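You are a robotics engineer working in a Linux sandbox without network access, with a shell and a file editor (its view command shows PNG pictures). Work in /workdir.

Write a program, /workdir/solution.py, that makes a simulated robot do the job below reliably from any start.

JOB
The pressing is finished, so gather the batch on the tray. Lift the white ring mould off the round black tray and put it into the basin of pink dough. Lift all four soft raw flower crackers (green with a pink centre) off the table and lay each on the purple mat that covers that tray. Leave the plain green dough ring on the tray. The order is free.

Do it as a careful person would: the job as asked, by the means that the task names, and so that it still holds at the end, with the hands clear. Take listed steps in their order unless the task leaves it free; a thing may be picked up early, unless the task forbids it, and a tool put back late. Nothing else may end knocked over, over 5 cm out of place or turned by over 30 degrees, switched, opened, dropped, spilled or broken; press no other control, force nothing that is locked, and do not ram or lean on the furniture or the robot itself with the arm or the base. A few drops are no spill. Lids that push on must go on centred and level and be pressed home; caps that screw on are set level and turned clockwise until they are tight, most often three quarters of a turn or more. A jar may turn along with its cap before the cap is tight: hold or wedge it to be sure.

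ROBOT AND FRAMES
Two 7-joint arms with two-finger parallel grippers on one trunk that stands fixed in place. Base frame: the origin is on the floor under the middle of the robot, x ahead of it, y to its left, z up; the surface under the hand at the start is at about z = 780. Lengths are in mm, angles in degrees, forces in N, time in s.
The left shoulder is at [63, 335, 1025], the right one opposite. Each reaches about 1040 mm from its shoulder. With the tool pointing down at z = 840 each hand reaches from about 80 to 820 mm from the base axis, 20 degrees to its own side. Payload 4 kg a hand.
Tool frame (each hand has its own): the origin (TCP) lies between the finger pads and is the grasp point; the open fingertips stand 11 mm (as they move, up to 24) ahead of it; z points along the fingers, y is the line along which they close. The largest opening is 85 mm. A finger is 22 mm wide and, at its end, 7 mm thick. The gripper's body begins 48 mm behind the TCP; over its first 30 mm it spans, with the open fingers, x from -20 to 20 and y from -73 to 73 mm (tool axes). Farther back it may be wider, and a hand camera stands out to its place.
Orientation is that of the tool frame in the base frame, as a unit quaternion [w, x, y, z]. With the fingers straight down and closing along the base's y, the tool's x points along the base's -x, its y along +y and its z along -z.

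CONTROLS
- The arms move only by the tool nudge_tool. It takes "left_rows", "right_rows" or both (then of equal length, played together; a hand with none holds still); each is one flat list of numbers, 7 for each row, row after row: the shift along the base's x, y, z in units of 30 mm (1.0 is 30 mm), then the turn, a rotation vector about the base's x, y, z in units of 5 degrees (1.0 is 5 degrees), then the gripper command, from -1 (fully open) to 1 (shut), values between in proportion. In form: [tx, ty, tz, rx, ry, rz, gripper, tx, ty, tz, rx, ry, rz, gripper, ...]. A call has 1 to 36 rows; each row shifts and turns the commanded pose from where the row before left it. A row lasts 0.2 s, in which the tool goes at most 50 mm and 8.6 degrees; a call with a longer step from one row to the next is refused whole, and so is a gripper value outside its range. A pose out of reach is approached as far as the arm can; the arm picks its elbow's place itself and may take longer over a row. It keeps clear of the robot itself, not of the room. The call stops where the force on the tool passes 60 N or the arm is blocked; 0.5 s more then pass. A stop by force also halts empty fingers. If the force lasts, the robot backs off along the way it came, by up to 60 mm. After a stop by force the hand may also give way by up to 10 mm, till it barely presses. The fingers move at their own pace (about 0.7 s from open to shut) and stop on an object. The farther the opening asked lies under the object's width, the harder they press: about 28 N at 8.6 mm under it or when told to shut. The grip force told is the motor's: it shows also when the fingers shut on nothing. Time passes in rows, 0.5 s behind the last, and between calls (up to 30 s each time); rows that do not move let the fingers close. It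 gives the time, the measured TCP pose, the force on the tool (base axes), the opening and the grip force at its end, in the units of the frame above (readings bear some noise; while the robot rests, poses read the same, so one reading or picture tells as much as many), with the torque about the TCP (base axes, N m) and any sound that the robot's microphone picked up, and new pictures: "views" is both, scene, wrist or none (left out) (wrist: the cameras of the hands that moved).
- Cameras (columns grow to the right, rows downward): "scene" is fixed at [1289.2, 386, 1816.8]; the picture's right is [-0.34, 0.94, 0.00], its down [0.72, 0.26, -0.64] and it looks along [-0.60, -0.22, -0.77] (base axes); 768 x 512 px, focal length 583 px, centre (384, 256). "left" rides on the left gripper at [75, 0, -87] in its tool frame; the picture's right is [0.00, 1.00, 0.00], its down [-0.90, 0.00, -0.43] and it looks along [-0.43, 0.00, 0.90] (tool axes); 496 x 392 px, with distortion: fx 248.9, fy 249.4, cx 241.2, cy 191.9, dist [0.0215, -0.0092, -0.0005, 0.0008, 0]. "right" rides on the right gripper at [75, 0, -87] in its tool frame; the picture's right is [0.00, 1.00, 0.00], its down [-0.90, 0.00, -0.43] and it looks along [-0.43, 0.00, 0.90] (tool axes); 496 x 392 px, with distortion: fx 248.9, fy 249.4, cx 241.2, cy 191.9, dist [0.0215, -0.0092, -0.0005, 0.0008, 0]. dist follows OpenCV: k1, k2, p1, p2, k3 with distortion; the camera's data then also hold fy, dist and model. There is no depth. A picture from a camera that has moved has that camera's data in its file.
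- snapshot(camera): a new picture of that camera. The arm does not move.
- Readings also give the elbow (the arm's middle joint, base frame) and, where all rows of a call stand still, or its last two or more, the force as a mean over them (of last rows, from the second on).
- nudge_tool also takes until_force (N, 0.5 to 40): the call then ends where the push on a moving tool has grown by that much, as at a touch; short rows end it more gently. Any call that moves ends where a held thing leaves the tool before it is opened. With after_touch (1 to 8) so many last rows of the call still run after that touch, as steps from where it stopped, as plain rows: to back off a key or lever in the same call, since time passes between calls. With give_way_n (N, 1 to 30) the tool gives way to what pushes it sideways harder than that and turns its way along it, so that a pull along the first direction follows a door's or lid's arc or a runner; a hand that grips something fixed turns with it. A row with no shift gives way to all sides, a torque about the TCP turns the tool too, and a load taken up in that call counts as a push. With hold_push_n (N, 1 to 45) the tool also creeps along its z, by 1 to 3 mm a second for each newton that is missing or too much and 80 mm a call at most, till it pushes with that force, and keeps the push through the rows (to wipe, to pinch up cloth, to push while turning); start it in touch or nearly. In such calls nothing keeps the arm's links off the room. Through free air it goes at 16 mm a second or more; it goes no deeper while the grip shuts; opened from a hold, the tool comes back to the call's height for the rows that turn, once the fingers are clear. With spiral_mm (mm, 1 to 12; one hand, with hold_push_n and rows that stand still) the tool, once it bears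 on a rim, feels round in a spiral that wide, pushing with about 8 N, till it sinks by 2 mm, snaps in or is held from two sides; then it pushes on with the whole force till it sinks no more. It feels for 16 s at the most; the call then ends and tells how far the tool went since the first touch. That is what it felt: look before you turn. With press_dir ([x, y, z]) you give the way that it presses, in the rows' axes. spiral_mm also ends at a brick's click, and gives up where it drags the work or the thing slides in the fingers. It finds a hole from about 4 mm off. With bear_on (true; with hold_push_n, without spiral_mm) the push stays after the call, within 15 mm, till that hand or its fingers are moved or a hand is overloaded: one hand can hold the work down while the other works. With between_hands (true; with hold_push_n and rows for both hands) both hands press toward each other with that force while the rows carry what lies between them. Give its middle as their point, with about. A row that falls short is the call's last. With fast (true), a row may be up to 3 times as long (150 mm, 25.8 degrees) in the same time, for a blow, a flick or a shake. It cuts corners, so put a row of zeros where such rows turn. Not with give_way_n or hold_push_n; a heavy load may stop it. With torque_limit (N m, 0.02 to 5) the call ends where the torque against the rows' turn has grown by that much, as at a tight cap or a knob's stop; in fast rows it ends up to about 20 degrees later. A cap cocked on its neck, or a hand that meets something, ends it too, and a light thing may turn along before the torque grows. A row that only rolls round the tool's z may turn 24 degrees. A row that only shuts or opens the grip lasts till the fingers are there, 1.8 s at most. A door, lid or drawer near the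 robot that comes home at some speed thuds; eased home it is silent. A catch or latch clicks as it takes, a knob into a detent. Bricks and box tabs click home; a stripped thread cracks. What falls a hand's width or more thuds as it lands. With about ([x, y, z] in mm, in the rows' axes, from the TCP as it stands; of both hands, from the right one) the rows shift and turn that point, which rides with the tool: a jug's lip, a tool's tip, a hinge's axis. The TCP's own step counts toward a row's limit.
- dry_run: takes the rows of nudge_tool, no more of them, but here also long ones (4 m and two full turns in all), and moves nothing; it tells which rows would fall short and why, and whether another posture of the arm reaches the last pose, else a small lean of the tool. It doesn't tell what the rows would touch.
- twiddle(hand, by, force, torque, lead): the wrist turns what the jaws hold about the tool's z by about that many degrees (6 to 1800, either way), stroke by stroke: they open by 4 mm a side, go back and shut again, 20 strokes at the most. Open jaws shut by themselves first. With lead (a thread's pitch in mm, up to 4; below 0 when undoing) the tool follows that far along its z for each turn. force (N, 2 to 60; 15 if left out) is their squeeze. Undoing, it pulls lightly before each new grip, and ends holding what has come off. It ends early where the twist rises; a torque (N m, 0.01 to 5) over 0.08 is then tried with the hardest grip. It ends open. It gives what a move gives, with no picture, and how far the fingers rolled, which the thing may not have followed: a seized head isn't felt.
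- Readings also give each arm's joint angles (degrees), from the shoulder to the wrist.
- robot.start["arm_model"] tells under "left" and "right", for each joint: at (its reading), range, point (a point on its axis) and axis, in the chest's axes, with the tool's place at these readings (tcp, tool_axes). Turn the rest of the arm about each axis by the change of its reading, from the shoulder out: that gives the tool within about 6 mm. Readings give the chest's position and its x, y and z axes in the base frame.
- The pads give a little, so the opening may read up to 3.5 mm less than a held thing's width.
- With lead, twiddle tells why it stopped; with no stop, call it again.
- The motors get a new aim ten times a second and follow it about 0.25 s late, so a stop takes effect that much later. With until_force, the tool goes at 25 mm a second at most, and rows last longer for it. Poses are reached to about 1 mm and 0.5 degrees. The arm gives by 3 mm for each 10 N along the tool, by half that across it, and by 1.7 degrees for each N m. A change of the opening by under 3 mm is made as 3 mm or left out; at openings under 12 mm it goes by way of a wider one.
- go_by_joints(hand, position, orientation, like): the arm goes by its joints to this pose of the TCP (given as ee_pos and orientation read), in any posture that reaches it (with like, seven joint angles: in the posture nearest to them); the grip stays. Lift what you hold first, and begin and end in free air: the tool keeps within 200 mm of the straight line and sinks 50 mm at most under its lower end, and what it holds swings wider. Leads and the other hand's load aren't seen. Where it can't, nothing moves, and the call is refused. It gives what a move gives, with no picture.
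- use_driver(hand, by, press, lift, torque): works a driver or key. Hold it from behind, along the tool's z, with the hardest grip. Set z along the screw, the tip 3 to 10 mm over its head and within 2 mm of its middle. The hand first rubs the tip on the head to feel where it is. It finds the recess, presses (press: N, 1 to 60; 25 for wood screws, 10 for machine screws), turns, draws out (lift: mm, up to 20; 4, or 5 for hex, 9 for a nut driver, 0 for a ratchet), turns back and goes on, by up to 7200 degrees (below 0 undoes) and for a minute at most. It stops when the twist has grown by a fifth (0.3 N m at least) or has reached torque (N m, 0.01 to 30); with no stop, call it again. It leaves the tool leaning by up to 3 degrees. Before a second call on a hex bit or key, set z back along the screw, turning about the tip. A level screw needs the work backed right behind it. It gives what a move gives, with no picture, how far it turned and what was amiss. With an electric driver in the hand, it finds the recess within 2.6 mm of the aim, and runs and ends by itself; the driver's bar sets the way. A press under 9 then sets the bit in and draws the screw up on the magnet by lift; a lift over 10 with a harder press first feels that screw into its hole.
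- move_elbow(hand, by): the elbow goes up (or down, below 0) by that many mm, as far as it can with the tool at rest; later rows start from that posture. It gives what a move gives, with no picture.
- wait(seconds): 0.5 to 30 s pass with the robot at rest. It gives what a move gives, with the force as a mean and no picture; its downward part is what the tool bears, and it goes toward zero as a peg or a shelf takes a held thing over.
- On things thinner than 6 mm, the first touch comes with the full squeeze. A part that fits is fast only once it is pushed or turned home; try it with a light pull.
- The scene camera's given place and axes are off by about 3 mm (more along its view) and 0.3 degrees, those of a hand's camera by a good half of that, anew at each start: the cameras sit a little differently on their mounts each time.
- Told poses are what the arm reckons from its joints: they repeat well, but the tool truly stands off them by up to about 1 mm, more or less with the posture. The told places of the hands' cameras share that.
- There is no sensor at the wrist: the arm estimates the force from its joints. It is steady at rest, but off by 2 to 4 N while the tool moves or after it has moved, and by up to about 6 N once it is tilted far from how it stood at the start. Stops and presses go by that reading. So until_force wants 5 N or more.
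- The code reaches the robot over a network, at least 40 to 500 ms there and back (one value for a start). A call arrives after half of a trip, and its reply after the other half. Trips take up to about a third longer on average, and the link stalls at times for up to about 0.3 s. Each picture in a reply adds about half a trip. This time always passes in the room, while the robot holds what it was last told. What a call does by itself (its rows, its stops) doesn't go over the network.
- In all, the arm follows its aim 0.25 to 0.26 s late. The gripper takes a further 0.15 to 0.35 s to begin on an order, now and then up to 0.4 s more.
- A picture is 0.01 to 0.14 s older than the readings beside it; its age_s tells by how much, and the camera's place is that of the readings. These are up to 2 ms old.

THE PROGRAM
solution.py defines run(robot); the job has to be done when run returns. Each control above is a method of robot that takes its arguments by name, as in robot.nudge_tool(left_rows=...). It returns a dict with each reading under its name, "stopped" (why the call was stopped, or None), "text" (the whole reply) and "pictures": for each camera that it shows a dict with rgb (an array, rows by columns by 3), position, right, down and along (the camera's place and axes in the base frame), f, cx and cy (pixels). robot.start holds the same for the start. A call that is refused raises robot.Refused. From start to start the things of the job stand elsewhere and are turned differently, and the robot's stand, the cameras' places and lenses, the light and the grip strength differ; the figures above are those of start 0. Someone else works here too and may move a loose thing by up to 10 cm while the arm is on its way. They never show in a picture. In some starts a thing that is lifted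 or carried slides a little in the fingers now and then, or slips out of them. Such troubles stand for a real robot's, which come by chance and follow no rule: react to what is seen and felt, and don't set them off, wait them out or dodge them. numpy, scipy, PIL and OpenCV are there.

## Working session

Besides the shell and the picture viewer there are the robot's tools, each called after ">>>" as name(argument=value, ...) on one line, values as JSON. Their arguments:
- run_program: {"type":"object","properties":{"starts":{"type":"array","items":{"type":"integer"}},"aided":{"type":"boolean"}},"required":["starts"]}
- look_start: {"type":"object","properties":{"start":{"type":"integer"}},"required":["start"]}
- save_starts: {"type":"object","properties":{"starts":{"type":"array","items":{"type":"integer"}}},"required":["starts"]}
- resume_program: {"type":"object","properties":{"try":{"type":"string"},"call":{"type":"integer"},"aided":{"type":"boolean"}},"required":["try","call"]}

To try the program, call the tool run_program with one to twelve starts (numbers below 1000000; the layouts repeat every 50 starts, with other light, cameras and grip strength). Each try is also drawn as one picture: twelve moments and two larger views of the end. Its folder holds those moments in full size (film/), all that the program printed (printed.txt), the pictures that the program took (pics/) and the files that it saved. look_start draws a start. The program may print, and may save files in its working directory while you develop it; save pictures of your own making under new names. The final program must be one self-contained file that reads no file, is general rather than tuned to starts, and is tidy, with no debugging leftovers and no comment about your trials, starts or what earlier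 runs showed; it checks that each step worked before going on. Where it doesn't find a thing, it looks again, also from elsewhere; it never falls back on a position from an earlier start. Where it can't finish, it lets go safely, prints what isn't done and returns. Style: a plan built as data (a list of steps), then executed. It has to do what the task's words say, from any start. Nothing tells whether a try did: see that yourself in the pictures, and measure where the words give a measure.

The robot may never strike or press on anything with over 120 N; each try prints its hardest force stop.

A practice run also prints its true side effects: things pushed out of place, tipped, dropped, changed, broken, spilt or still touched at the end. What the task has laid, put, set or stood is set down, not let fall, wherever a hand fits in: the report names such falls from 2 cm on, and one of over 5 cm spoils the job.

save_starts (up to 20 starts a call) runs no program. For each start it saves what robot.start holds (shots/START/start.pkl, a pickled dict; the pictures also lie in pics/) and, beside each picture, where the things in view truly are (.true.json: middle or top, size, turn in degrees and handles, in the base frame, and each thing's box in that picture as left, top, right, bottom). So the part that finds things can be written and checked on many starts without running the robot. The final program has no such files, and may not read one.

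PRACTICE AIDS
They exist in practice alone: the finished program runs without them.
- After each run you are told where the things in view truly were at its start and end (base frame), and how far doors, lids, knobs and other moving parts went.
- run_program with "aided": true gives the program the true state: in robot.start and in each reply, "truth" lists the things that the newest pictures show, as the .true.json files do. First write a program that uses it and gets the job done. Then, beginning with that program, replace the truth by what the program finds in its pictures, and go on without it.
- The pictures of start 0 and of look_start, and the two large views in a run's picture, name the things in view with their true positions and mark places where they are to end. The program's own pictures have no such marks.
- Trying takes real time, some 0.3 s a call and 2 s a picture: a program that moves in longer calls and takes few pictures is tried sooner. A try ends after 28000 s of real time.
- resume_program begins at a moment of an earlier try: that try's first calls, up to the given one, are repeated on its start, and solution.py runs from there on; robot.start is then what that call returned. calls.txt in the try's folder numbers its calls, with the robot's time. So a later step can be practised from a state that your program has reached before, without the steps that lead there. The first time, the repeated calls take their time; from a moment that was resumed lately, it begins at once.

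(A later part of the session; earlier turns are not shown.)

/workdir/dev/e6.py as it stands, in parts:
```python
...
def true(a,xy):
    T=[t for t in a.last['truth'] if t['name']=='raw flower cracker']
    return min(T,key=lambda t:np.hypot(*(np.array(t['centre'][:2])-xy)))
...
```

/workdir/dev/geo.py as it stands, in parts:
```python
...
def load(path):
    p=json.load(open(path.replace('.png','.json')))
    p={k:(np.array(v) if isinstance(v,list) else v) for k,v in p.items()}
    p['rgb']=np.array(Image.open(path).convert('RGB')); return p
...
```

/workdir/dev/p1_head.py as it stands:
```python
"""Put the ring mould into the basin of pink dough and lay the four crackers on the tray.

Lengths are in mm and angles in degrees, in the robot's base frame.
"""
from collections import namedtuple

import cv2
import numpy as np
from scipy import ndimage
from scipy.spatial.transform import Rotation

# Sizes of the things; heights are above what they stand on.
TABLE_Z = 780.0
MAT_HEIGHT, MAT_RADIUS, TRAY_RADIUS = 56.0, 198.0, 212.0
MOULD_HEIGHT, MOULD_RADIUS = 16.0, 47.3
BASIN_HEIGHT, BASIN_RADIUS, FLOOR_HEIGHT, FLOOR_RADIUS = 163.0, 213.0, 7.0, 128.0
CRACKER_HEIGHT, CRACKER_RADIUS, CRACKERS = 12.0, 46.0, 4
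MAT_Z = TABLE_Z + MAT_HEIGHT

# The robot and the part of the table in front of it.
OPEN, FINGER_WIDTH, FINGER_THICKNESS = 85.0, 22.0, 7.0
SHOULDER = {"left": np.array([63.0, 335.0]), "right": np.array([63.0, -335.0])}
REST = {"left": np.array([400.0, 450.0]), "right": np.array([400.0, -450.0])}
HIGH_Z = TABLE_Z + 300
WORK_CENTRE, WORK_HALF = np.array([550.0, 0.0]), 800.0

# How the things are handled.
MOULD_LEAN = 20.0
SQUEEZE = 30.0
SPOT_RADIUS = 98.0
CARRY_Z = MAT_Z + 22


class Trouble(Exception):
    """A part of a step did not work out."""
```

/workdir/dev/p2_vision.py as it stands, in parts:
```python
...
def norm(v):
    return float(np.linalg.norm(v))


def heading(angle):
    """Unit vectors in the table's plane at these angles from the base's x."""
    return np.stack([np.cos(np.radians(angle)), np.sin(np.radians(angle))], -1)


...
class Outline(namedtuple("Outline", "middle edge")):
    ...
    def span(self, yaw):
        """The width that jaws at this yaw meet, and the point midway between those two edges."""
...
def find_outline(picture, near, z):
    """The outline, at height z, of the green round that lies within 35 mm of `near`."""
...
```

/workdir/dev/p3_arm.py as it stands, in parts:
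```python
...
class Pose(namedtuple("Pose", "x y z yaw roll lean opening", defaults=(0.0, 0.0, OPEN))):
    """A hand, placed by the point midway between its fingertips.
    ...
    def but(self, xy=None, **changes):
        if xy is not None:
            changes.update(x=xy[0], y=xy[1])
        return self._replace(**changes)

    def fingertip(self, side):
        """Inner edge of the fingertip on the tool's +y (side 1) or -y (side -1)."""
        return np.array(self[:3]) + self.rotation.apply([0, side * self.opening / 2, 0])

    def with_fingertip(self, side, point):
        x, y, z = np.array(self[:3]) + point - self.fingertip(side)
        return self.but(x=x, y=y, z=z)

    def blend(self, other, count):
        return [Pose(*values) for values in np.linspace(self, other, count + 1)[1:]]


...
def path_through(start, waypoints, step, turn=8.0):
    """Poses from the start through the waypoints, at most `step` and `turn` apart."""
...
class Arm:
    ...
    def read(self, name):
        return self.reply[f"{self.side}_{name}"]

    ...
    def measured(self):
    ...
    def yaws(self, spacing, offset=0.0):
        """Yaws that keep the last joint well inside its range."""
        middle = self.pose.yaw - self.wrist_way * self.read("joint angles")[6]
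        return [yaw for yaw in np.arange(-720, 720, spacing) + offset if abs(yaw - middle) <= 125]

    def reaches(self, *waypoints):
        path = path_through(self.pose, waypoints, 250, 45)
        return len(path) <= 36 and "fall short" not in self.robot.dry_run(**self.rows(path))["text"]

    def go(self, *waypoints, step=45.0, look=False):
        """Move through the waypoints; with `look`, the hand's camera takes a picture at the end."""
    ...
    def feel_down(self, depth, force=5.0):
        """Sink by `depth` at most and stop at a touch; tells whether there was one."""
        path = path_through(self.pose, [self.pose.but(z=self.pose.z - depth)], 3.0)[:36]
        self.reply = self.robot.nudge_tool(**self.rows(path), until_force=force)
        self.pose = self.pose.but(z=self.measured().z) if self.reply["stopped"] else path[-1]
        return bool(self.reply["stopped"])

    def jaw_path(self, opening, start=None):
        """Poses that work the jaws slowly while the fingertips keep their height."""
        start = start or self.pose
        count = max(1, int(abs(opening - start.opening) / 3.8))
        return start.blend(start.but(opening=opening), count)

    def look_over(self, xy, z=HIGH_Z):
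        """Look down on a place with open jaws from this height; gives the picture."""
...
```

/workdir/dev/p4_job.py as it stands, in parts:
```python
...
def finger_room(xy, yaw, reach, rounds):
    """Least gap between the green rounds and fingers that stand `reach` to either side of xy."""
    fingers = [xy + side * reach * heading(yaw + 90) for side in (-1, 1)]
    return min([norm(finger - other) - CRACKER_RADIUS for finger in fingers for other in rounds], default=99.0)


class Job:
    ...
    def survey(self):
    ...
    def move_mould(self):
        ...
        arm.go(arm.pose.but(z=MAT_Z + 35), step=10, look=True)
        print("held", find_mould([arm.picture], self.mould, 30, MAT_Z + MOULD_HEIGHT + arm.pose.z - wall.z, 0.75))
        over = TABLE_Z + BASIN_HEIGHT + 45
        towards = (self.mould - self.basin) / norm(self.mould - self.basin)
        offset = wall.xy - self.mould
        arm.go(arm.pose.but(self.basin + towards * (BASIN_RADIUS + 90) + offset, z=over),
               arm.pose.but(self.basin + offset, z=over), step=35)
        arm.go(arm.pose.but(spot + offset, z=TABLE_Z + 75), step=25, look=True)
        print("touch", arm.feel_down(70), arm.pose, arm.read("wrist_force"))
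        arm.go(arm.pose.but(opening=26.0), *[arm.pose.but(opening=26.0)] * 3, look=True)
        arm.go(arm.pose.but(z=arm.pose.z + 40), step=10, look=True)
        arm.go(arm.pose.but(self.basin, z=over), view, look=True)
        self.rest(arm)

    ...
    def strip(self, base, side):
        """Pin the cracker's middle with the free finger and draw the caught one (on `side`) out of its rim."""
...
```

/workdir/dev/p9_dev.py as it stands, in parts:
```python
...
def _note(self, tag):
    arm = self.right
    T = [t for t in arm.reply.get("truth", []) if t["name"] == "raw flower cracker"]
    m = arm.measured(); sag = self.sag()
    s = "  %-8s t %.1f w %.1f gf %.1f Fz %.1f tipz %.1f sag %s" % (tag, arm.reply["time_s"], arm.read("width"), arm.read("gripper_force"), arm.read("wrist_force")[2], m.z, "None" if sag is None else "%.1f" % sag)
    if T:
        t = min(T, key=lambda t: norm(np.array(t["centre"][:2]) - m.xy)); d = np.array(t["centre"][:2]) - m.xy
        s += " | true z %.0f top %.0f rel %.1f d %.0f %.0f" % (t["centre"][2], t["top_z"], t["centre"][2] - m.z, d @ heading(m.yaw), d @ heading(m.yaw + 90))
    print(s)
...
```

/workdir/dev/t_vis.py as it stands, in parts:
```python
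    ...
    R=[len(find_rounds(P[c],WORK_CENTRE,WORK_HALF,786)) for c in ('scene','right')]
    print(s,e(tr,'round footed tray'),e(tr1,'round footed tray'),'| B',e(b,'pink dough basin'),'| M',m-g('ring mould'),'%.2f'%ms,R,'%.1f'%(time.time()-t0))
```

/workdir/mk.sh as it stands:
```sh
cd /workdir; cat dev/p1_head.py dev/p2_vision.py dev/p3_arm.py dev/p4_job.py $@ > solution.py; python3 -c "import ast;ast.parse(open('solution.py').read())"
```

```bash
cd /workdir && cat runs/010_start0/log.txt; ls runs/010_start0/pics | wc -l
```

```text
basin [786. 448.] spot [870. 418.] 39.293765408777
mould [486.5  21.5] 1.0
mould [486.5  21.5] 0.754978597164154
grip 4.8 24.5
held (array([486.5,  15.5]), 0.47063109278678894)
touch True Pose(x=np.float64(862.6563444254365), y=np.float64(464.72644564700147), z=np.float64(811.6585672444103), yaw=np.float64(188.93170106506147), roll=np.float64(0.0), lean=np.float64(-20.0), opening=np.float64(0.0)) [-0.6, 2.5, 2.6]
surface 778.7 width 90.3 yaw 80 [30.0, 43.7, 42.8, 107.6, -39.5, 48.4, -66.0]
  shut     t 63.7 w 61.1 gf 2.3 Fz 7.4 tipz 779.6 sag 9.0 | true z 785 top 793 rel 5.4 d 3 -3
  lift     t 65.7 w 60.5 gf 0.2 Fz 0.6 tipz 800.4 sag 16.4 | true z 801 top 809 rel 0.6 d 4 -4
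  carried  t 69.8 w 60.5 gf 0.1 Fz 1.3 tipz 857.6 sag 16.3 | true z 854 top 866 rel -3.6 d 4 -2
  open     t 73.1 w 84.8 gf 0.1 Fz 1.4 tipz 838.0 sag -2.2 | true z 841 top 848 rel 3.0 d 4 -10
  up       t 75.1 w 84.8 gf 0.1 Fz 0.2 tipz 855.4 sag 10.2 | true z 847 top 860 rel -8.4 d 4 -11
   before 2.7 -4.6 shift 3.9 -5.3
  pressed  t 82.0 w 39.9 gf 0.3 Fz 3.0 tipz 845.8 sag None | true z 841 top 848 rel -4.8 d 4 13
  drawn    t 85.3 w 85.7 gf 1.2 Fz 4.8 tipz 853.4 sag None | true z 840 top 847 rel -13.4 d 2 33
  stripped t 87.3 w 85.3 gf 0.0 Fz 2.8 tipz 853.4 sag None | true z 841 top 847 rel -12.4 d 2 34
TROUBLE stripped
on tray [[362.0, 44.0], [440.0, 134.0]]
surface 779.4 width 90.3 yaw 80 [29.6, 32.8, 41.1, 131.5, -40.4, 33.5, -56.6]
  shut     t 108.9 w 61.5 gf 2.8 Fz 7.2 tipz 779.4 sag 15.8 | true z 785 top 795 rel 5.6 d -7 -2
  lift     t 110.8 w 60.9 gf 0.7 Fz 0.5 tipz 801.3 sag 19.6 | true z 803 top 809 rel 1.7 d -6 -1
  carried  t 115.3 w 60.9 gf 0.4 Fz 1.0 tipz 857.6 sag 12.9 | true z 854 top 864 rel -3.6 d -7 -1
  open     t 118.7 w 85.3 gf 0.1 Fz 1.7 tipz 838.2 sag 3.7 | true z 841 top 848 rel 2.8 d -7 -9
  up       t 120.6 w 85.3 gf 0.1 Fz 1.0 tipz 855.9 sag 16.1 | true z 847 top 859 rel -8.9 d -7 -9
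   before -1.5 -5.0 shift 3.0 -5.8
  clear    t 122.6 w 85.3 gf 0.1 Fz 1.1 tipz 886.4 sag 33.7 | true z 861 top 889 rel -25.4 d -9 -19
on tray [[362.0, 44.0], [612.0, 22.0], [440.0, 134.0]]
surface 779.4 width 88.9 yaw 70 [14.8, 49.6, 49.7, 99.7, -43.7, 56.5, -57.0]
  shut     t 144.7 w 59.6 gf 3.3 Fz 6.2 tipz 779.4 sag 18.6 | true z 785 top 794 rel 5.6 d -2 -0
  lift     t 146.7 w 58.8 gf 1.0 Fz 1.6 tipz 800.6 sag 21.9 | true z 806 top 815 rel 5.4 d -2 1
  carried  t 151.0 w 58.8 gf 0.6 Fz 1.5 tipz 857.6 sag 19.6 | true z 863 top 873 rel 5.4 d -2 1
  open     t 154.4 w 84.8 gf 0.1 Fz 2.2 tipz 838.2 sag 11.6 | true z 841 top 849 rel 2.8 d -0 -8
  up       t 156.4 w 84.8 gf 0.0 Fz 2.0 tipz 856.4 sag 8.3 | true z 849 top 861 rel -7.4 d -1 -8
   before -7.0 -8.9 shift 15.2 -2.9
  pressed  t 163.3 w 40.7 gf 0.3 Fz 5.2 tipz 845.8 sag None | true z 842 top 849 rel -3.8 d -0 16
  drawn    t 166.6 w 85.7 gf 1.6 Fz 4.5 tipz 853.6 sag None | true z 840 top 848 rel -13.6 d 0 36
  stripped t 168.6 w 84.8 gf 0.1 Fz 1.9 tipz 853.9 sag None | true z 841 top 848 rel -12.9 d -1 39
TROUBLE stripped
on tray [[362.0, 44.0], [440.0, 136.0], [612.0, 20.0], [396.0, -74.0]]
surface 779.5 width 91.1 yaw 100 [2.6, 31.0, 34.8, 132.0, -47.6, 26.6, -8.5]
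  shut     t 190.7 w 61.5 gf 3.2 Fz 4.2 tipz 779.8 sag 16.2 | true z 785 top 795 rel 5.2 d -1 6
  lift     t 192.7 w 60.9 gf 1.2 Fz 0.4 tipz 801.4 sag 17.9 | true z 806 top 816 rel 4.6 d -2 6
  carried  t 197.2 w 60.9 gf 0.2 Fz 1.5 tipz 857.2 sag 15.8 | true z 853 top 862 rel -4.2 d -2 6
  open     t 200.5 w 85.3 gf 0.0 Fz 2.2 tipz 838.0 sag 1.3 | true z 840 top 849 rel 2.0 d 1 -0
  up       t 202.5 w 85.3 gf 0.1 Fz 0.8 tipz 855.7 sag 13.8 | true z 844 top 858 rel -11.7 d 2 -1
   before -2.2 -8.4 shift 5.4 -4.7
  pressed  t 209.3 w 40.3 gf 0.4 Fz 4.8 tipz 846.1 sag None | true z 841 top 848 rel -5.1 d 1 23
  drawn    t 212.7 w 85.7 gf 0.6 Fz 5.6 tipz 853.9 sag None | true z 840 top 847 rel -13.9 d 1 44
  stripped t 214.7 w 85.3 gf 0.0 Fz 0.2 tipz 853.4 sag None | true z 840 top 848 rel -13.4 d 1 45
TROUBLE stripped
on tray [[362.0, 44.0], [520.0, -70.0], [442.0, 134.0], [396.0, -74.0], [610.0, 20.0]]
126
```

View /workdir/runs/010_start0/film.png

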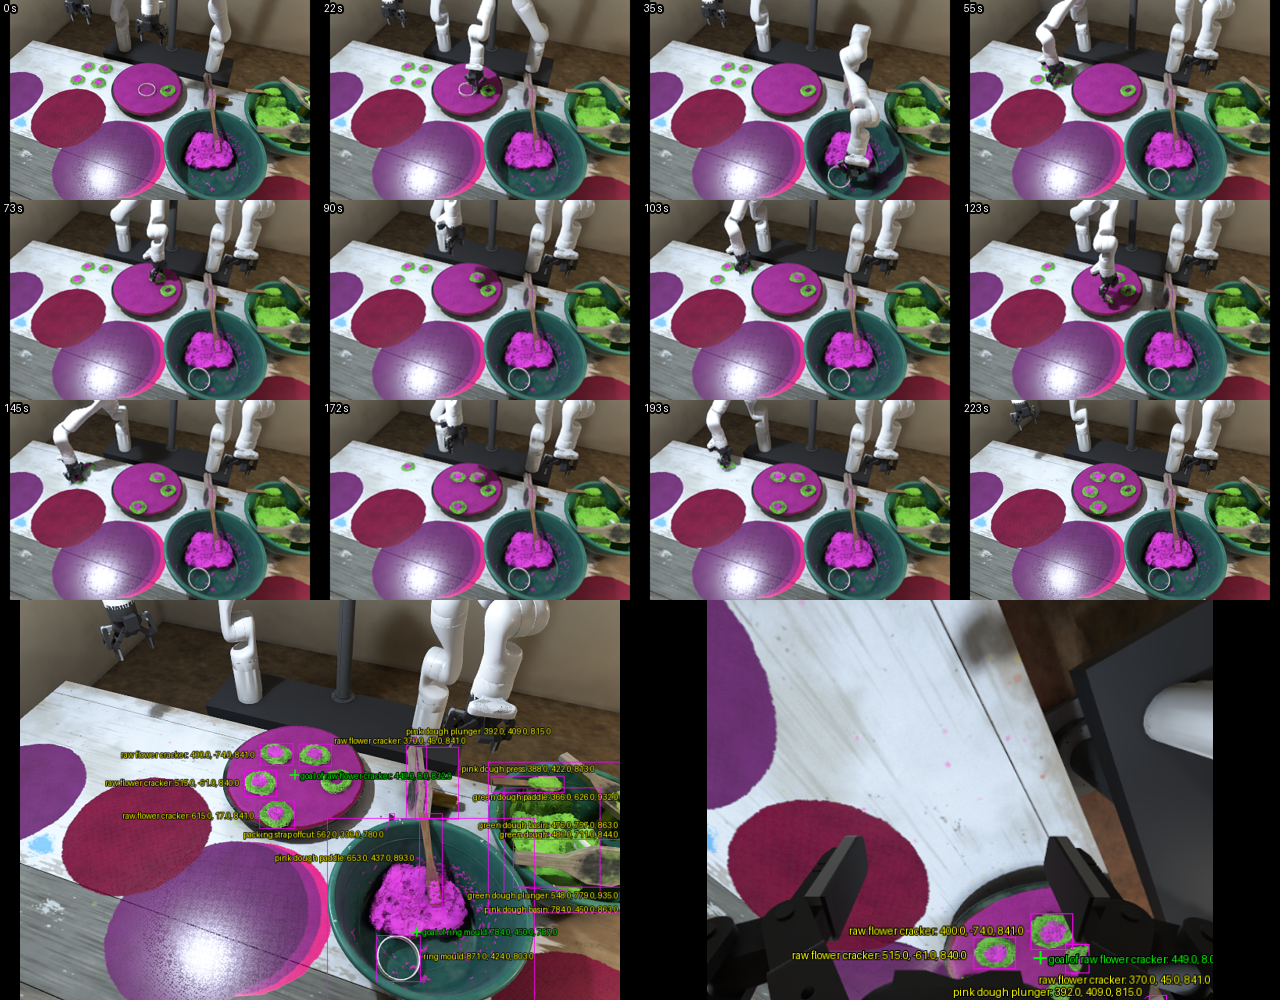

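```bash
cd /workdir && ls runs/010_start0/pics/*.png | xargs -n1 basename | tr '\n' ' '; cat dev/mont.py; cut -c1-110 runs/010_start0/calls.txt | head -50
```

```text
000_left.png 000_right.png 000_scene.png 002_right.png 003_left.png 006_left.png 007_left.png 012_left.png 015_left.png 018_left.png 019_left.png 020_left.png 023_left.png 025_right.png 028_right.png 030_right.png 036_right.png 037_right.png 039_right.png 040_right.png 042_right.png 043_right.png 045_right.png 046_right.png 048_right.png 050_right.png 053_right.png 055_right.png 058_right.png 063_right.png 065_right.png 066_right.png 068_right.png 069_right.png 070_right.png 073_right.png 075_right.png 078_right.png 080_right.png 085_right.png 087_right.png 088_right.png 089_right.png 091_right.png 092_right.png 093_right.png 095_right.png 096_right.png 098_right.png 101_right.png 103_right.png 105_right.png 110_right.png 111_right.png 113_right.png 114_right.png 115_right.png 116_right.png 118_right.png 119_right.png 120_right.png 122_right.png 125_right.png import sys
from PIL import Image, ImageDraw
def mont(files,out,cols=3,scale=1.0):
    ims=[Image.open(f).convert('RGB') for f in files]
    ims=[i.resize((int(i.width*scale),int(i.height*scale)),Image.LANCZOS) for i in ims]
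    w=max(i.width for i in ims);h=max(i.height for i in ims)
    W=Image.new('RGB',(w*cols,h*((len(ims)+cols-1)//cols)))
    for k,i in enumerate(ims):
        ImageDraw.Draw(i).text((4,4),'/'.join(files[k].split('/')[-3::2]),fill=(255,255,0))
        W.paste(i,((k%cols)*w,(k//cols)*h))
    W.save(out)
if __name__=='__main__': mont(sys.argv[4:],sys.argv[1],int(sys.argv[2]),float(sys.argv[3]))
1 0.8 s dry_run
2 2.7 s nudge_tool
3 9.6 s nudge_tool
4 10.3 s dry_run
5 14.1 s nudge_tool
6 16.0 s nudge_tool
7 18.6 s nudge_tool
8 21.8 s nudge_tool
9 23.4 s nudge_tool
10 27.9 s nudge_tool
11 30.2 s nudge_tool
12 34.8 s nudge_tool
13 36.9 s nudge_tool
14 38.8 s nudge_tool
15 41.4 s nudge_tool
16 42.0 s dry_run
17 44.7 s nudge_tool
18 45.4 s dry_run
19 47.1 s nudge_tool
20 48.0 s dry_run
21 50.6 s nudge_tool
22 51.2 s dry_run
23 54.8 s nudge_tool
24 56.1 s nudge_tool
25 58.3 s nudge_tool
26 60.4 s nudge_tool
27 63.7 s nudge_tool
28 65.7 s nudge_tool
29 69.8 s nudge_tool
30 73.1 s nudge_tool
31 75.1 s nudge_tool
32 79.6 s nudge_tool
33 82.0 s nudge_tool
34 85.3 s nudge_tool
35 87.3 s nudge_tool
36 87.9 s dry_run
37 90.4 s nudge_tool
38 91.0 s dry_run
39 94.2 s nudge_tool
40 95.1 s dry_run
41 97.6 s nudge_tool
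42 98.2 s dry_run
43 100.0 s nudge_tool
44 101.3 s nudge_tool
45 103.4 s nudge_tool
46 105.6 s nudge_tool
47 108.9 s nudge_tool
48 110.8 s nudge_tool
49 115.3 s nudge_tool
50 118.7 s nudge_tool
```

```bash
cd /workdir && P=runs/010_start0/pics; python3 dev/mont.py v/a.png 4 0.75 $P/003_left.png $P/006_left.png $P/007_left.png $P/012_left.png $P/015_left.png $P/018_left.png $P/019_left.png $P/020_left.png;  python3 dev/mont.py v/b.png 4 0.75 $P/030_right.png $P/036_right.png $P/037_right.png $P/039_right.png $P/040_right.png $P/042_right.png $P/043_right.png $P/045_right.png $P/046_right.png $P/048_right.png $P/050_right.png $P/053_right.png
```

```text
(no output)
```

View /workdir/v/a.png

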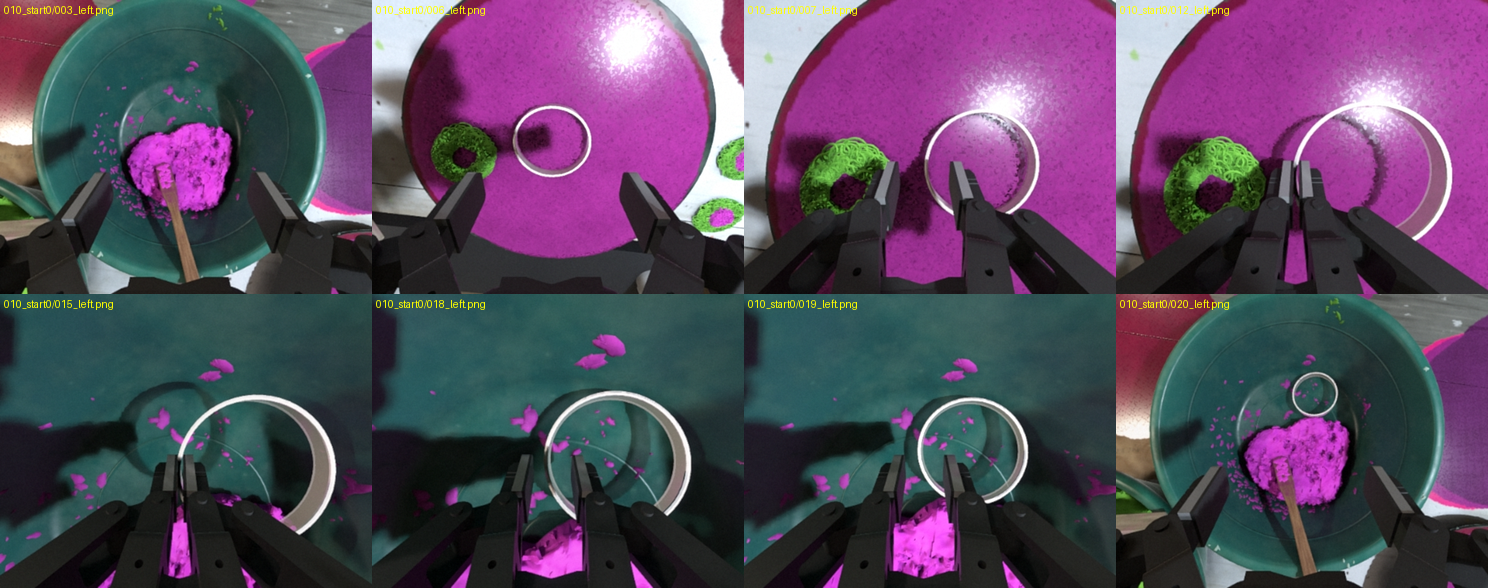

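View /workdir/v/b.png

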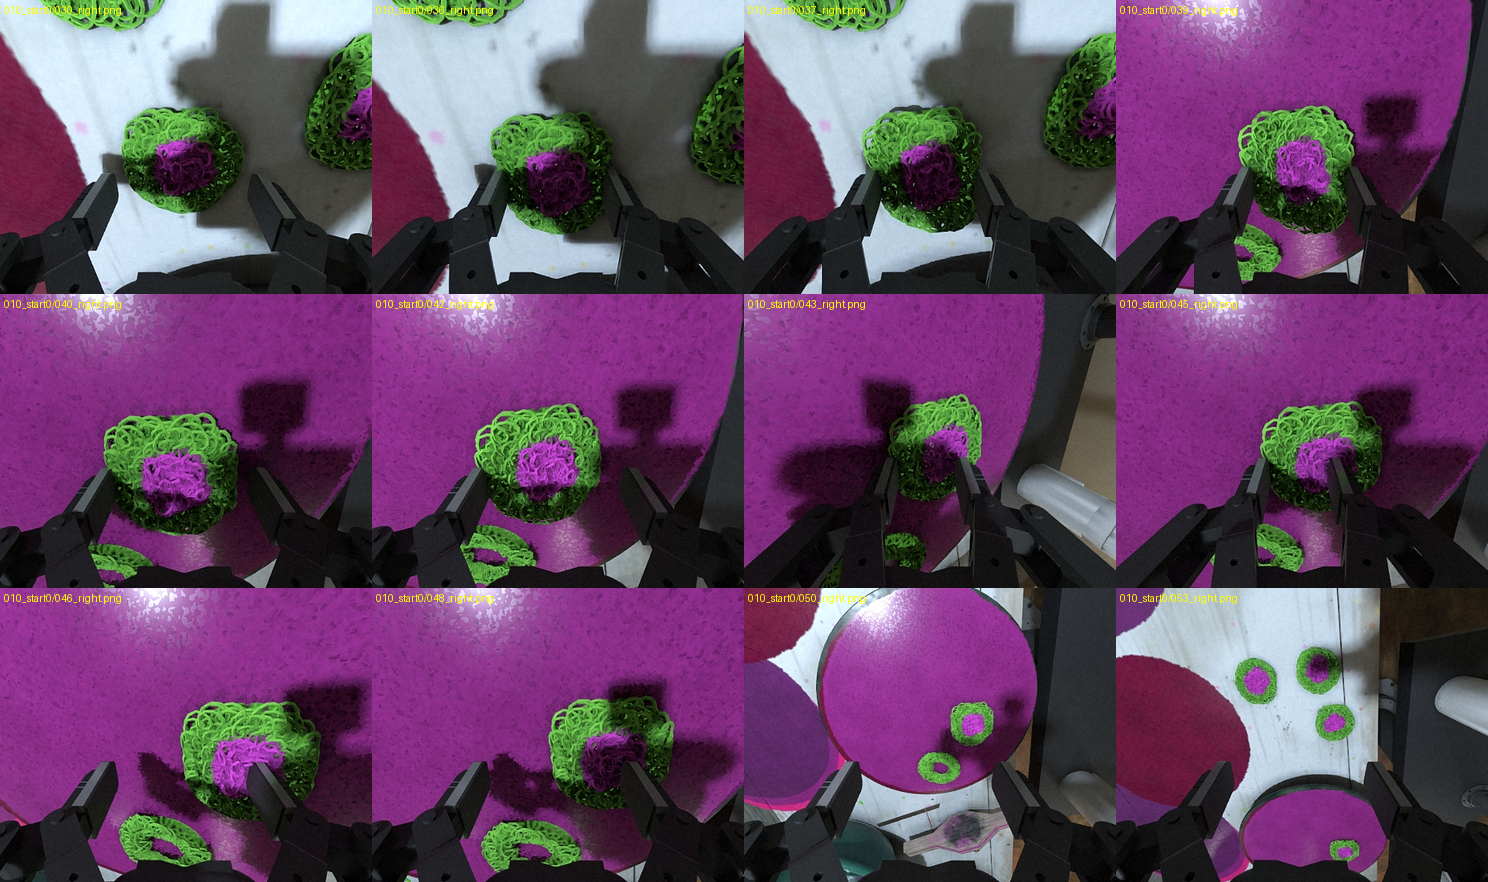

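```bash
cd /workdir && python3 - <<'EOF'
import json
T=json.load(open('shots/0/pics/000_right.true.json'))
print([t for t in T['things'] if 'cracker' in t['name']][0])
EOF
cat > dev/p8_exp.py <<'EOF'


import builtins, random
_LOG = open("log.txt", "w")
def print(*a, **k):
    builtins.print(*a, file=_LOG, flush=True)

def crackers(arm):
    return [t for t in arm.reply.get("truth", []) if t["name"] == "raw flower cracker"]

def state(arm):
    m = arm.measured(); T = crackers(arm)
    if not T: return dict(z=np.nan, top=np.nan, rel=np.nan, a=np.nan, c=np.nan)
    t = min(T, key=lambda t: norm(np.array(t["centre"]) - np.array(m[:3]))); d = np.array(t["centre"][:2]) - m.xy
    return dict(z=t["centre"][2], top=t["top_z"], rel=t["centre"][2] - m.z, a=d @ heading(m.yaw), c=d @ heading(m.yaw + 90))

def trial(job, xy, others, spot, V):
    arm, surface = job.right, TABLE_Z
    outline = find_outline(arm.look_over(xy, surface + 80), xy, surface + 4)
    def cost(yaw):
        width, middle = outline.span(yaw)
        tray_gap = min(norm(middle + side * 75 * heading(yaw + 90) - job.tray) for side in (-1, 1)) - TRAY_RADIUS
        return (width + max(0, 8 - finger_room(middle, yaw, 50, others)) + 3 * max(0, 25 - tray_gap) + 0.005 * abs(yaw - arm.pose.yaw))
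    for yaw in sorted(arm.yaws(10), key=cost)[:12]:
        low = Pose(*outline.middle, surface + 25, yaw)
        if arm.reaches(low.but(z=arm.pose.z), low.but(z=surface), low.but(z=CARRY_Z), low.but(spot, z=CARRY_Z)):
            break
    arm.go(low.but(z=arm.pose.z), low, step=20, look=True)
    outline = find_outline(arm.picture, outline.middle, surface + 4)
    width, middle = outline.span(yaw)
    across = heading(yaw + 90)
    side = 1 if finger_room(middle + 4 * across, yaw, 50, others) >= finger_room(middle - 4 * across, yaw, 50, others) else -1
    tilted = low.but(roll=-4.0 * side)
    arm.go(tilted.with_fingertip(side, [*(middle + side * across * (width / 2 + 2)), surface + 9]))
    arm.feel_down(14)
    surface = arm.pose.fingertip(side)[2] - 0.5
    rim = [*(middle + side * across * (width / 2 - 6)), surface + 0.3]
    level = low.with_fingertip(side, rim).but(z=surface + V.get("tip", -0.8))
    arm.go(tilted.with_fingertip(side, rim), *arm.pose.with_fingertip(side, rim).blend(level, 3), step=3)
    s0 = state(arm)
    grip = level.but(middle - side * across, opening=width - V["sq"])
    arm.go(*[pose for pose in level.blend(grip, len(arm.jaw_path(grip.opening))) for _ in range(V.get("slow", 1))], look=True)
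    s1 = state(arm); m1 = arm.measured(); fz = arm.read("wrist_force")[2]
    up = grip.but(z=surface + 22, opening=grip.opening - V.get("tight", 0))
    n = max(1, int(V.get("tight", 0) / 3.2))
    arm.go(*(grip.blend(up, n) if V.get("tight") else [up]), step=(9 if V.get("tight") else 6), look=True)
    s2 = state(arm)
    start = arm.pose.but(z=CARRY_Z)
    end = start.but(spot, yaw=min(arm.yaws(10), key=lambda yaw: max(0, 25 - finger_room(spot, yaw, 70, job.on_tray)) + 0.1 * abs(yaw - start.yaw)))
    arm.go(*path_through(arm.pose, [start], 15), end, step=35, look=True)
    s3 = state(arm); w = arm.read("width")
    line = "%s first %+d W %.0f w %.1f surf %.1f roll %.1f Fz %.0f c0 %+.0f | rel %.0f %.0f %.0f c %+.0f" % (V["name"], side, width, w, surface, m1.roll, fz, s0["c"], s1["rel"], s2["rel"], s3["rel"], s3["c"])
    if s3["rel"] < -16 or abs(s3["a"]) > 30 or abs(s3["c"]) > 30:
        print("R", line, "DROP"); return
    down = end.but(z=MAT_Z + V.get("down", 2.5))
    rock = []
    if V.get("rock"):
        for lean in (V["rock"], -V["rock"], 0):
            rock.append(down.but(lean=lean, z=down.z + 11 * abs(np.sin(np.radians(lean)))))
            if lean > 0: rock.append(down)
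    arm.go(down, down, *rock, *arm.jaw_path(OPEN, down), step=6, look=True)
    s4 = state(arm); base = arm.pose
    before = find_outline(arm.picture, base.xy, MAT_Z + 5)
    arm.go(base.but(z=base.z + 18), step=5, look=True)
    s5 = state(arm)
    after = find_outline(arm.picture, base.xy, MAT_Z + 5)
    ahead, across = heading(base.yaw), heading(base.yaw + 90)
    shift = after.middle - before.middle
    stuck = s5["top"] - s4["top"] > 3
    line += " | open c %+.0f z %.0f up z %.0f top %+.0f | see c %+.1f shift %+.1f %+.1f" % (s4["c"], s4["z"], s5["z"], s5["top"] - s4["top"], (before.middle - base.xy) @ across, shift @ ahead, shift @ across)
    if stuck:
        sd = np.sign(s4["c"] - s3["c"]) or 1
        try: job.strip(base, sd)
        except Trouble: pass
        arm.go(arm.pose.but(z=MAT_Z + 45), step=8, look=True)
        s6 = state(arm)
        line += " STUCK %+d after z %.0f top %.0f" % (sd, s6["z"], s6["top"])
    print("R", line)

VARIANTS = [dict(name="sq30    ", sq=30), dict(name="sq22+10 ", sq=22, tight=10), dict(name="sq30rock", sq=30, rock=20), dict(name="sq30slow", sq=30, slow=2)]

def run(robot):
    job = Job(robot)
    job.survey()
    arm = job.right
    job.left.look_over(REST["left"])
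    T = [np.array(t["centre"][:2]) for t in robot.start["truth"] if t["name"] == "raw flower cracker"]
    mould = [np.array(t["centre"][:2]) for t in robot.start["truth"] if t["name"] == "ring mould"][0]
    job.on_tray.append(mould)
    order = VARIANTS[:]; random.SystemRandom().shuffle(order)
    T.sort(key=lambda p: norm(p - job.tray))
    grid = np.mgrid[-140:141:5, -140:141:5].reshape(2, -1).T
    grid = job.tray + grid[np.linalg.norm(grid, axis=1) <= 135]
    for k, (xy, V) in enumerate(zip(T, order)):
        spot = max(grid, key=lambda p: min(125, *[norm(p - o) for o in job.on_tray]) + 0.01 * norm(p - job.tray))
        try:
            trial(job, xy, T[k + 1:], spot, V)
        except Exception as e:
            print("R", V["name"], "EXC", repr(e))
        job.on_tray.append(spot)
        arm.go(arm.pose.but(z=max(arm.pose.z, MAT_Z + 60)), step=10)
EOF
sh mk.sh dev/p8_exp.py
```

```text
{'name': 'raw flower cracker', 'centre': [352.0, -335.0, 784.0], 'corners': [[382.0, -355.0, 781.0], [375.0, -297.0, 781.0], [313.0, -319.0, 785.0], [321.0, -360.0, 782.0]], 'top_z': 792.0, 'box': [239, 57, 292, 114]}
```

>>> run_program(starts=[0,1,2,3], aided=true)

```text
start 0: the program ran to its end; ended at 178 s after 76 calls; force stops 0; side effects: none; picture: runs/011_start0/film.png
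truly, at the start (base frame, mm): ring mould middle [484.0, 21.0, 842.0], turned 107.0 degrees; pink dough basin middle [784.0, 450.0, 863.0], turned -90.0 degrees; raw flower cracker middle [352.0, -335.0, 784.0]; round tray top top [449.0, 8.0, 832.0], turned -90.0 degrees; raw flower cracker middle [361.0, -449.0, 784.0]; raw flower cracker middle [485.0, -306.0, 785.0]; raw flower cracker middle [500.0, -449.0, 784.0]; net mat middle [439.0, 2.0, 835.0], its own corners [[301.0, 143.0, 835.0], [301.0, -135.0, 835.0], [561.0, -152.0, 835.0], [578.0, 141.0, 835.0]], 100% lying open; net mat middle [448.0, 8.0, 834.0], its own corners [[318.0, 157.0, 834.0], [296.0, -124.0, 834.0], [578.0, -142.0, 834.0], [583.0, 154.0, 834.0]], 100% lying open; net mat middle [453.0, 12.0, 833.0], its own corners [[311.0, 158.0, 833.0], [320.0, -144.0, 833.0], [595.0, -134.0, 833.0], [585.0, 166.0, 833.0]], 100% lying open; green dough ring middle [436.0, 141.0, 839.0]; round footed tray middle [449.0, 8.0, 806.0], turned -90.0 degrees
truly, at the end (base frame, mm): ring mould middle [484.0, 21.0, 842.0], turned 108.0 degrees; pink dough basin middle [784.0, 450.0, 863.0], turned -90.0 degrees; raw flower cracker middle [447.0, -132.0, 841.0]; round tray top top [449.0, 8.0, 832.0], turned -90.0 degrees; raw flower cracker middle [355.0, -86.0, 840.0]; raw flower cracker middle [326.0, 10.0, 841.0]; raw flower cracker middle [551.0, -73.0, 840.0]; net mat middle [439.0, 2.0, 835.0], its own corners [[300.0, 142.0, 835.0], [301.0, -136.0, 835.0], [562.0, -151.0, 835.0], [577.0, 141.0, 835.0]], 100% lying open; net mat middle [448.0, 8.0, 834.0], its own corners [[318.0, 157.0, 834.0], [296.0, -125.0, 834.0], [579.0, -142.0, 834.0], [582.0, 155.0, 834.0]], 100% lying open; net mat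 middle [453.0, 12.0, 833.0], its own corners [[310.0, 158.0, 833.0], [321.0, -144.0, 833.0], [596.0, -134.0, 833.0], [584.0, 167.0, 833.0]], 100% lying open; round footed tray middle [449.0, 8.0, 806.0], turned -90.0 degrees; green dough ring middle [436.0, 141.0, 839.0]; green dough paddle middle [366.0, 626.0, 932.0], turned 121.0 degrees; pink dough press middle [388.0, 422.0, 813.0], turned 16.0 degrees; pink dough plunger middle [392.0, 409.0, 815.0], turned 16.0 degrees; bamboo stick middle [499.0, 401.0, 782.0], turned -86.0 degrees

start 1: the program crashed; ended at 78 s after 37 calls; force stops 0; side effects: raw is still touched; picture: runs/011_start1/film.png
truly, at the start (base frame, mm): ring mould middle [341.0, -15.0, 844.0], turned -146.0 degrees; pink dough basin middle [733.0, 450.0, 863.0], turned -90.0 degrees; raw flower cracker middle [302.0, -335.0, 784.0]; round tray top top [399.0, 8.0, 832.0], turned -90.0 degrees; raw flower cracker middle [311.0, -449.0, 784.0]; raw flower cracker middle [435.0, -306.0, 785.0]; raw flower cracker middle [450.0, -449.0, 784.0]; net mat middle [403.0, 12.0, 833.0], its own corners [[261.0, 158.0, 833.0], [270.0, -144.0, 833.0], [545.0, -134.0, 833.0], [535.0, 166.0, 833.0]], 100% lying open; net mat middle [398.0, 8.0, 834.0], its own corners [[268.0, 157.0, 834.0], [246.0, -124.0, 834.0], [528.0, -142.0, 834.0], [533.0, 154.0, 834.0]], 100% lying open; net mat middle [390.0, 3.0, 835.0], its own corners [[250.0, 143.0, 835.0], [251.0, -134.0, 835.0], [512.0, -151.0, 835.0], [529.0, 142.0, 835.0]], 100% lying open; green dough ring middle [386.0, 142.0, 839.0]; round footed tray middle [399.0, 8.0, 806.0], turned -90.0 degrees; net mat middle [705.0, -340.0, 781.0], its own corners [[581.0,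 -175.0, 781.0], [569.0, -492.0, 781.0], [858.0, -476.0, 781.0], [841.0, -188.0, 784.0]], 100% lying open
truly, at the end (base frame, mm): ring mould middle [341.0, -15.0, 844.0], turned -146.0 degrees; pink dough basin middle [733.0, 450.0, 863.0], turned -90.0 degrees; raw flower cracker middle [553.0, -4.0, 848.0]; round tray top top [399.0, 8.0, 832.0], turned -90.0 degrees; raw flower cracker middle [311.0, -449.0, 784.0]; raw flower cracker middle [315.0, -148.0, 841.0]; raw flower cracker middle [450.0, -449.0, 784.0]; net mat middle [403.0, 12.0, 833.0], its own corners [[261.0, 158.0, 833.0], [270.0, -144.0, 833.0], [545.0, -135.0, 833.0], [535.0, 166.0, 833.0]], 100% lying open; net mat middle [398.0, 8.0, 834.0], its own corners [[268.0, 157.0, 834.0], [245.0, -124.0, 834.0], [528.0, -143.0, 834.0], [533.0, 154.0, 834.0]], 100% lying open; round footed tray middle [399.0, 8.0, 806.0], turned -90.0 degrees; net mat middle [390.0, 3.0, 835.0], its own corners [[250.0, 143.0, 835.0], [251.0, -134.0, 835.0], [512.0, -151.0, 835.0], [529.0, 141.0, 835.0]], 100% lying open; green dough ring middle [386.0, 142.0, 839.0]; green dough paddle middle [316.0, 626.0, 932.0], turned 121.0 degrees; pink dough press middle [338.0, 423.0, 813.0], turned 16.0 degrees; pink dough plunger middle [342.0, 409.0, 815.0], turned 16.0 degrees; net mat middle [819.0, 57.0, 781.0], its own corners [[680.0, 207.0, 781.0], [656.0, -68.0, 781.0], [983.0, -65.0, 781.0], [967.0, 194.0, 781.0]], 100% lying open
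Traceback (most recent call last):
  File "solution.py", line 689, in run
    arm.go(arm.pose.but(z=max(arm.pose.z, MAT_Z + 60)), step=10)
    ~~~~~~^^^^^^^^^^^^^^^^^^^^^^^^^^^^^^^^^^^^^^^^^^^^^^^^^^^^^^
  File "solution.py", line 341, in go
    raise Trouble(self.reply["stopped"] or f"the {self.side} hand fell short of its goal")
<run_path>.Trouble: the right hand fell short of its goal

start 2: the program crashed; ended at 148 s after 70 calls; force stops 0; side effects: raw is still touched; picture: runs/011_start2/film.png
truly, at the start (base frame, mm): ring mould middle [581.0, 23.0, 842.0], turned 110.0 degrees; pink dough basin middle [783.0, 500.0, 863.0], turned -90.0 degrees; raw flower cracker middle [352.0, -285.0, 784.0]; round tray top top [449.0, 58.0, 832.0], turned -90.0 degrees; raw flower cracker middle [361.0, -399.0, 784.0]; raw flower cracker middle [485.0, -256.0, 785.0]; raw flower cracker middle [500.0, -399.0, 784.0]; net mat middle [440.0, 53.0, 835.0], its own corners [[300.0, 193.0, 835.0], [302.0, -85.0, 835.0], [562.0, -101.0, 835.0], [579.0, 191.0, 835.0]], 100% lying open; net mat middle [448.0, 58.0, 834.0], its own corners [[318.0, 207.0, 834.0], [296.0, -74.0, 834.0], [578.0, -92.0, 834.0], [583.0, 204.0, 834.0]], 100% lying open; net mat middle [453.0, 62.0, 833.0], its own corners [[311.0, 208.0, 833.0], [320.0, -94.0, 833.0], [595.0, -84.0, 833.0], [585.0, 216.0, 833.0]], 100% lying open; green dough ring middle [436.0, 192.0, 839.0]; round footed tray middle [449.0, 58.0, 806.0], turned -90.0 degrees
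truly, at the end (base frame, mm): ring mould middle [582.0, 24.0, 842.0], turned 111.0 degrees; pink dough basin middle [783.0, 500.0, 863.0], turned -90.0 degrees; raw flower cracker middle [446.0, -87.0, 840.0]; round tray top top [449.0, 58.0, 832.0], turned -90.0 degrees; raw flower cracker middle [557.0, 150.0, 860.0]; raw flower cracker middle [435.0, 47.0, 840.0]; net mat middle [454.0, 62.0, 833.0], its own corners [[311.0, 207.0, 833.0], [323.0, -95.0, 833.0], [598.0, -83.0, 833.0], [585.0, 217.0, 833.0]], 100% lying open; green dough ring middle [437.0, 191.0, 839.0]; net mat middle [449.0, 58.0, 834.0], its own corners [[318.0, 206.0, 834.0], [298.0, -76.0, 834.0], [581.0, -91.0, 834.0], [583.0, 205.0, 834.0]], 100% lying open; round footed tray middle [449.0, 58.0, 806.0], turned -90.0 degrees; net mat middle [441.0, 52.0, 835.0], its own corners [[301.0, 191.0, 835.0], [304.0, -87.0, 835.0], [565.0, -100.0, 835.0], [579.0, 192.0, 835.0]], 100% lying open; pink dough plunger middle [392.0, 459.0, 815.0], turned 16.0 degrees; pink dough press middle [388.0, 473.0, 813.0], turned 16.0 degrees; packing strap offcut middle [562.0, 386.0, 780.0], its own corners [[465.0, 369.0, 780.0], [459.0, 352.0, 780.0], [664.0, 405.0, 780.0], [660.0, 419.0, 780.0]], 100% lying open; green dough paddle middle [366.0, 676.0, 932.0], turned 121.0 degrees; net mat middle [869.0, 107.0, 781.0], its own corners [[730.0, 257.0, 781.0], [706.0, -18.0, 781.0], [1033.0, -15.0, 781.0], [1017.0, 244.0, 781.0]], 100% lying open
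Traceback (most recent call last):
  File "solution.py", line 689, in run
    arm.go(arm.pose.but(z=max(arm.pose.z, MAT_Z + 60)), step=10)
    ~~~~~~^^^^^^^^^^^^^^^^^^^^^^^^^^^^^^^^^^^^^^^^^^^^^^^^^^^^^^
  File "solution.py", line 341, in go
    raise Trouble(self.reply["stopped"] or f"the {self.side} hand fell short of its goal")
<run_path>.Trouble: the right hand fell short of its goal

start 3: the program crashed; ended at 27 s after 26 calls; force stops 0; side effects: raw is still touched; picture: runs/011_start3/film.png
truly, at the start (base frame, mm): ring mould middle [394.0, -36.0, 842.0], turned -111.0 degrees; pink dough basin middle [784.0, 500.0, 863.0], turned -90.0 degrees; raw flower cracker middle [352.0, -285.0, 784.0]; round tray top top [449.0, 58.0, 832.0], turned -90.0 degrees; raw flower cracker middle [361.0, -399.0, 784.0]; raw flower cracker middle [485.0, -256.0, 785.0]; raw flower cracker middle [500.0, -399.0, 784.0]; net mat middle [440.0, 53.0, 835.0], its own corners [[300.0, 193.0, 835.0], [302.0, -85.0, 835.0], [560.0, -101.0, 835.0], [579.0, 191.0, 835.0]], 100% lying open; net mat middle [448.0, 58.0, 834.0], its own corners [[318.0, 207.0, 834.0], [296.0, -74.0, 834.0], [578.0, -92.0, 834.0], [583.0, 204.0, 834.0]], 100% lying open; net mat middle [453.0, 62.0, 833.0], its own corners [[311.0, 208.0, 833.0], [320.0, -94.0, 833.0], [595.0, -84.0, 833.0], [585.0, 216.0, 833.0]], 100% lying open; round footed tray middle [449.0, 58.0, 806.0], turned -90.0 degrees; green dough ring middle [436.0, 192.0, 839.0]
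truly, at the end (base frame, mm): ring mould middle [394.0, -36.0, 842.0], turned -111.0 degrees; pink dough basin middle [784.0, 500.0, 863.0], turned -90.0 degrees; round tray top top [449.0, 58.0, 832.0], turned -90.0 degrees; raw flower cracker middle [361.0, -399.0, 784.0]; raw flower cracker middle [552.0, -48.0, 883.0]; raw flower cracker middle [500.0, -399.0, 784.0]; net mat middle [448.0, 58.0, 834.0], its own corners [[318.0, 207.0, 834.0], [296.0, -74.0, 834.0], [578.0, -92.0, 834.0], [583.0, 204.0, 834.0]], 100% lying open; net mat middle [453.0, 62.0, 833.0], its own corners [[311.0, 208.0, 833.0], [320.0, -94.0, 833.0], [595.0, -84.0, 833.0], [585.0, 216.0, 833.0]], 100% lying open; net mat middle [440.0, 53.0, 835.0], its own corners [[300.0, 193.0, 835.0], [302.0, -85.0, 835.0], [560.0, -101.0, 835.0], [579.0, 191.0, 835.0]], 100% lying open; round footed tray middle [449.0, 58.0, 806.0], turned -90.0 degrees; pink dough plunger middle [392.0, 459.0, 815.0], turned 16.0 degrees; pink dough press middle [388.0, 472.0, 813.0], turned 16.0 degrees; green dough ring middle [436.0, 192.0, 839.0]; green dough paddle middle [366.0, 676.0, 932.0], turned 121.0 degrees; net mat middle [755.0, -290.0, 781.0], its own corners [[631.0, -125.0, 781.0], [619.0, -442.0, 781.0], [908.0, -426.0, 781.0], [891.0, -138.0, 784.0]], 100% lying open; bamboo stick middle [499.0, 451.0, 782.0], turned -86.0 degrees
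Traceback (most recent call last):
  File "solution.py", line 689, in run
    arm.go(arm.pose.but(z=max(arm.pose.z, MAT_Z + 60)), step=10)
    ~~~~~~^^^^^^^^^^^^^^^^^^^^^^^^^^^^^^^^^^^^^^^^^^^^^^^^^^^^^^
  File "solution.py", line 341, in go
    raise Trouble(self.reply["stopped"] or f"the {self.side} hand fell short of its goal")
<run_path>.Trouble: the right hand fell short of its goal
```

```bash
cd /workdir; cat runs/011*/log.txt | sort
```

```text
R sq22+10  first +1 W 92 w 58.0 surf 779.4 roll 0.0 Fz 5 c0 +9 | rel 5 5 4 c +2 | open c -8 z 841 up z 848 top +10 | see c -13.6 shift -0.2 -2.7 STUCK -1 after z 853 top 871
R sq22+10  first -1 W 90 w 58.0 surf 779.6 roll 0.0 Fz 5 c0 -8 | rel 4 -5 -8 c -1 | open c +4 z 841 up z 845 top +11 | see c +6.1 shift +2.4 +4.1 STUCK +1 after z 841 top 848
R sq30     first -1 W 89 w 59.2 surf 779.1 roll 0.0 Fz 7 c0 -2 | rel 7 8 7 c -1 | open c +6 z 841 up z 849 top +11 | see c +5.8 shift +1.4 +1.3 STUCK +1 after z 840 top 848
R sq30     first -1 W 92 w 60.8 surf 774.5 roll 0.0 Fz 13 c0 -4 | rel 6 4 -1 c -3 | open c +8 z 841 up z 850 top +23 | see c +15.8 shift +2.3 +2.0 STUCK +1 after z 850 top 869
R sq30rock EXC Trouble('the right hand fell short of its goal')
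R sq30rock first +1 W 91 w 61.5 surf 779.4 roll 0.0 Fz 5 c0 +13 | rel 6 7 5 c +6 | open c -0 z 840 up z 844 top +10 | see c -10.5 shift +3.3 -4.4 STUCK -1 after z 840 top 848
R sq30rock first -1 W 88 w 56.1 surf 779.1 roll 0.0 Fz 9 c0 -8 | rel 5 3 -2 c -3 | open c +8 z 841 up z 846 top +15 | see c +8.2 shift +1.4 +4.2 STUCK +1 after z 853 top 883
R sq30rock first -1 W 91 w 58.0 surf 778.8 roll 0.2 Fz 12 c0 -6 | rel 8 7 6 c -0 | open c +6 z 840 up z 847 top +10 | see c +8.6 shift +2.8 +3.8 STUCK +1 after z 840 top 848
R sq30slow first -1 W 87 w 57.1 surf 779.8 roll 0.0 Fz 5 c0 -8 | rel 9 9 10 c -1 | open c -8 z 841 up z 847 top +8 | see c -6.5 shift +1.4 -4.8 STUCK -1 after z 848 top 861
R sq30slow first -1 W 90 w 58.0 surf 779.4 roll -0.1 Fz 5 c0 -1 | rel 6 7 6 c -2 | open c +7 z 842 up z 850 top +11 | see c +8.9 shift -1.9 +1.5 STUCK +1 after z 840 top 849
R sq30slow first -1 W 90 w 60.5 surf 779.0 roll 0.0 Fz 7 c0 -9 | rel 6 1 -3 c -3 | open c -11 z 841 up z 848 top +12 | see c -5.5 shift +5.0 -6.3 STUCK -1 after z 841 top 847
```

```bash
cd /workdir && ls runs/008_start0 runs/006_start9 dev; for r in runs/005_start0 runs/006_start0 runs/006_start9 runs/007_start9 runs/008_start0 runs/008_start9; do echo == $r; cat $r/log.txt 2>/dev/null | wc -l; wc -l $r/printed.txt; done
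```

```text
dev:
core.py
e1.py
e2.py
e3.py
e4.py
e5.py
e6.py
geo.py
lib0.py
mont.py
p1_head.py
p2_vision.py
p3_arm.py
p4_job.py
p8_exp.py
p9_dev.py
sweep.py
t_rad.py
t_vis.py

runs/006_start9:
calls.txt
film
film.png
pics
printed.txt
solution.py

runs/008_start0:
calls.txt
film
film.png
pics
printed.txt
solution.py
trials.txt
== runs/005_start0
0
68 runs/005_start0/printed.txt
== runs/006_start0
0
64 runs/006_start0/printed.txt
== runs/006_start9
0
23 runs/006_start9/printed.txt
== runs/007_start9
0
1 runs/007_start9/printed.txt
== runs/008_start0
0
20 runs/008_start0/printed.txt
== runs/008_start9
0
20 runs/008_start9/printed.txt
```

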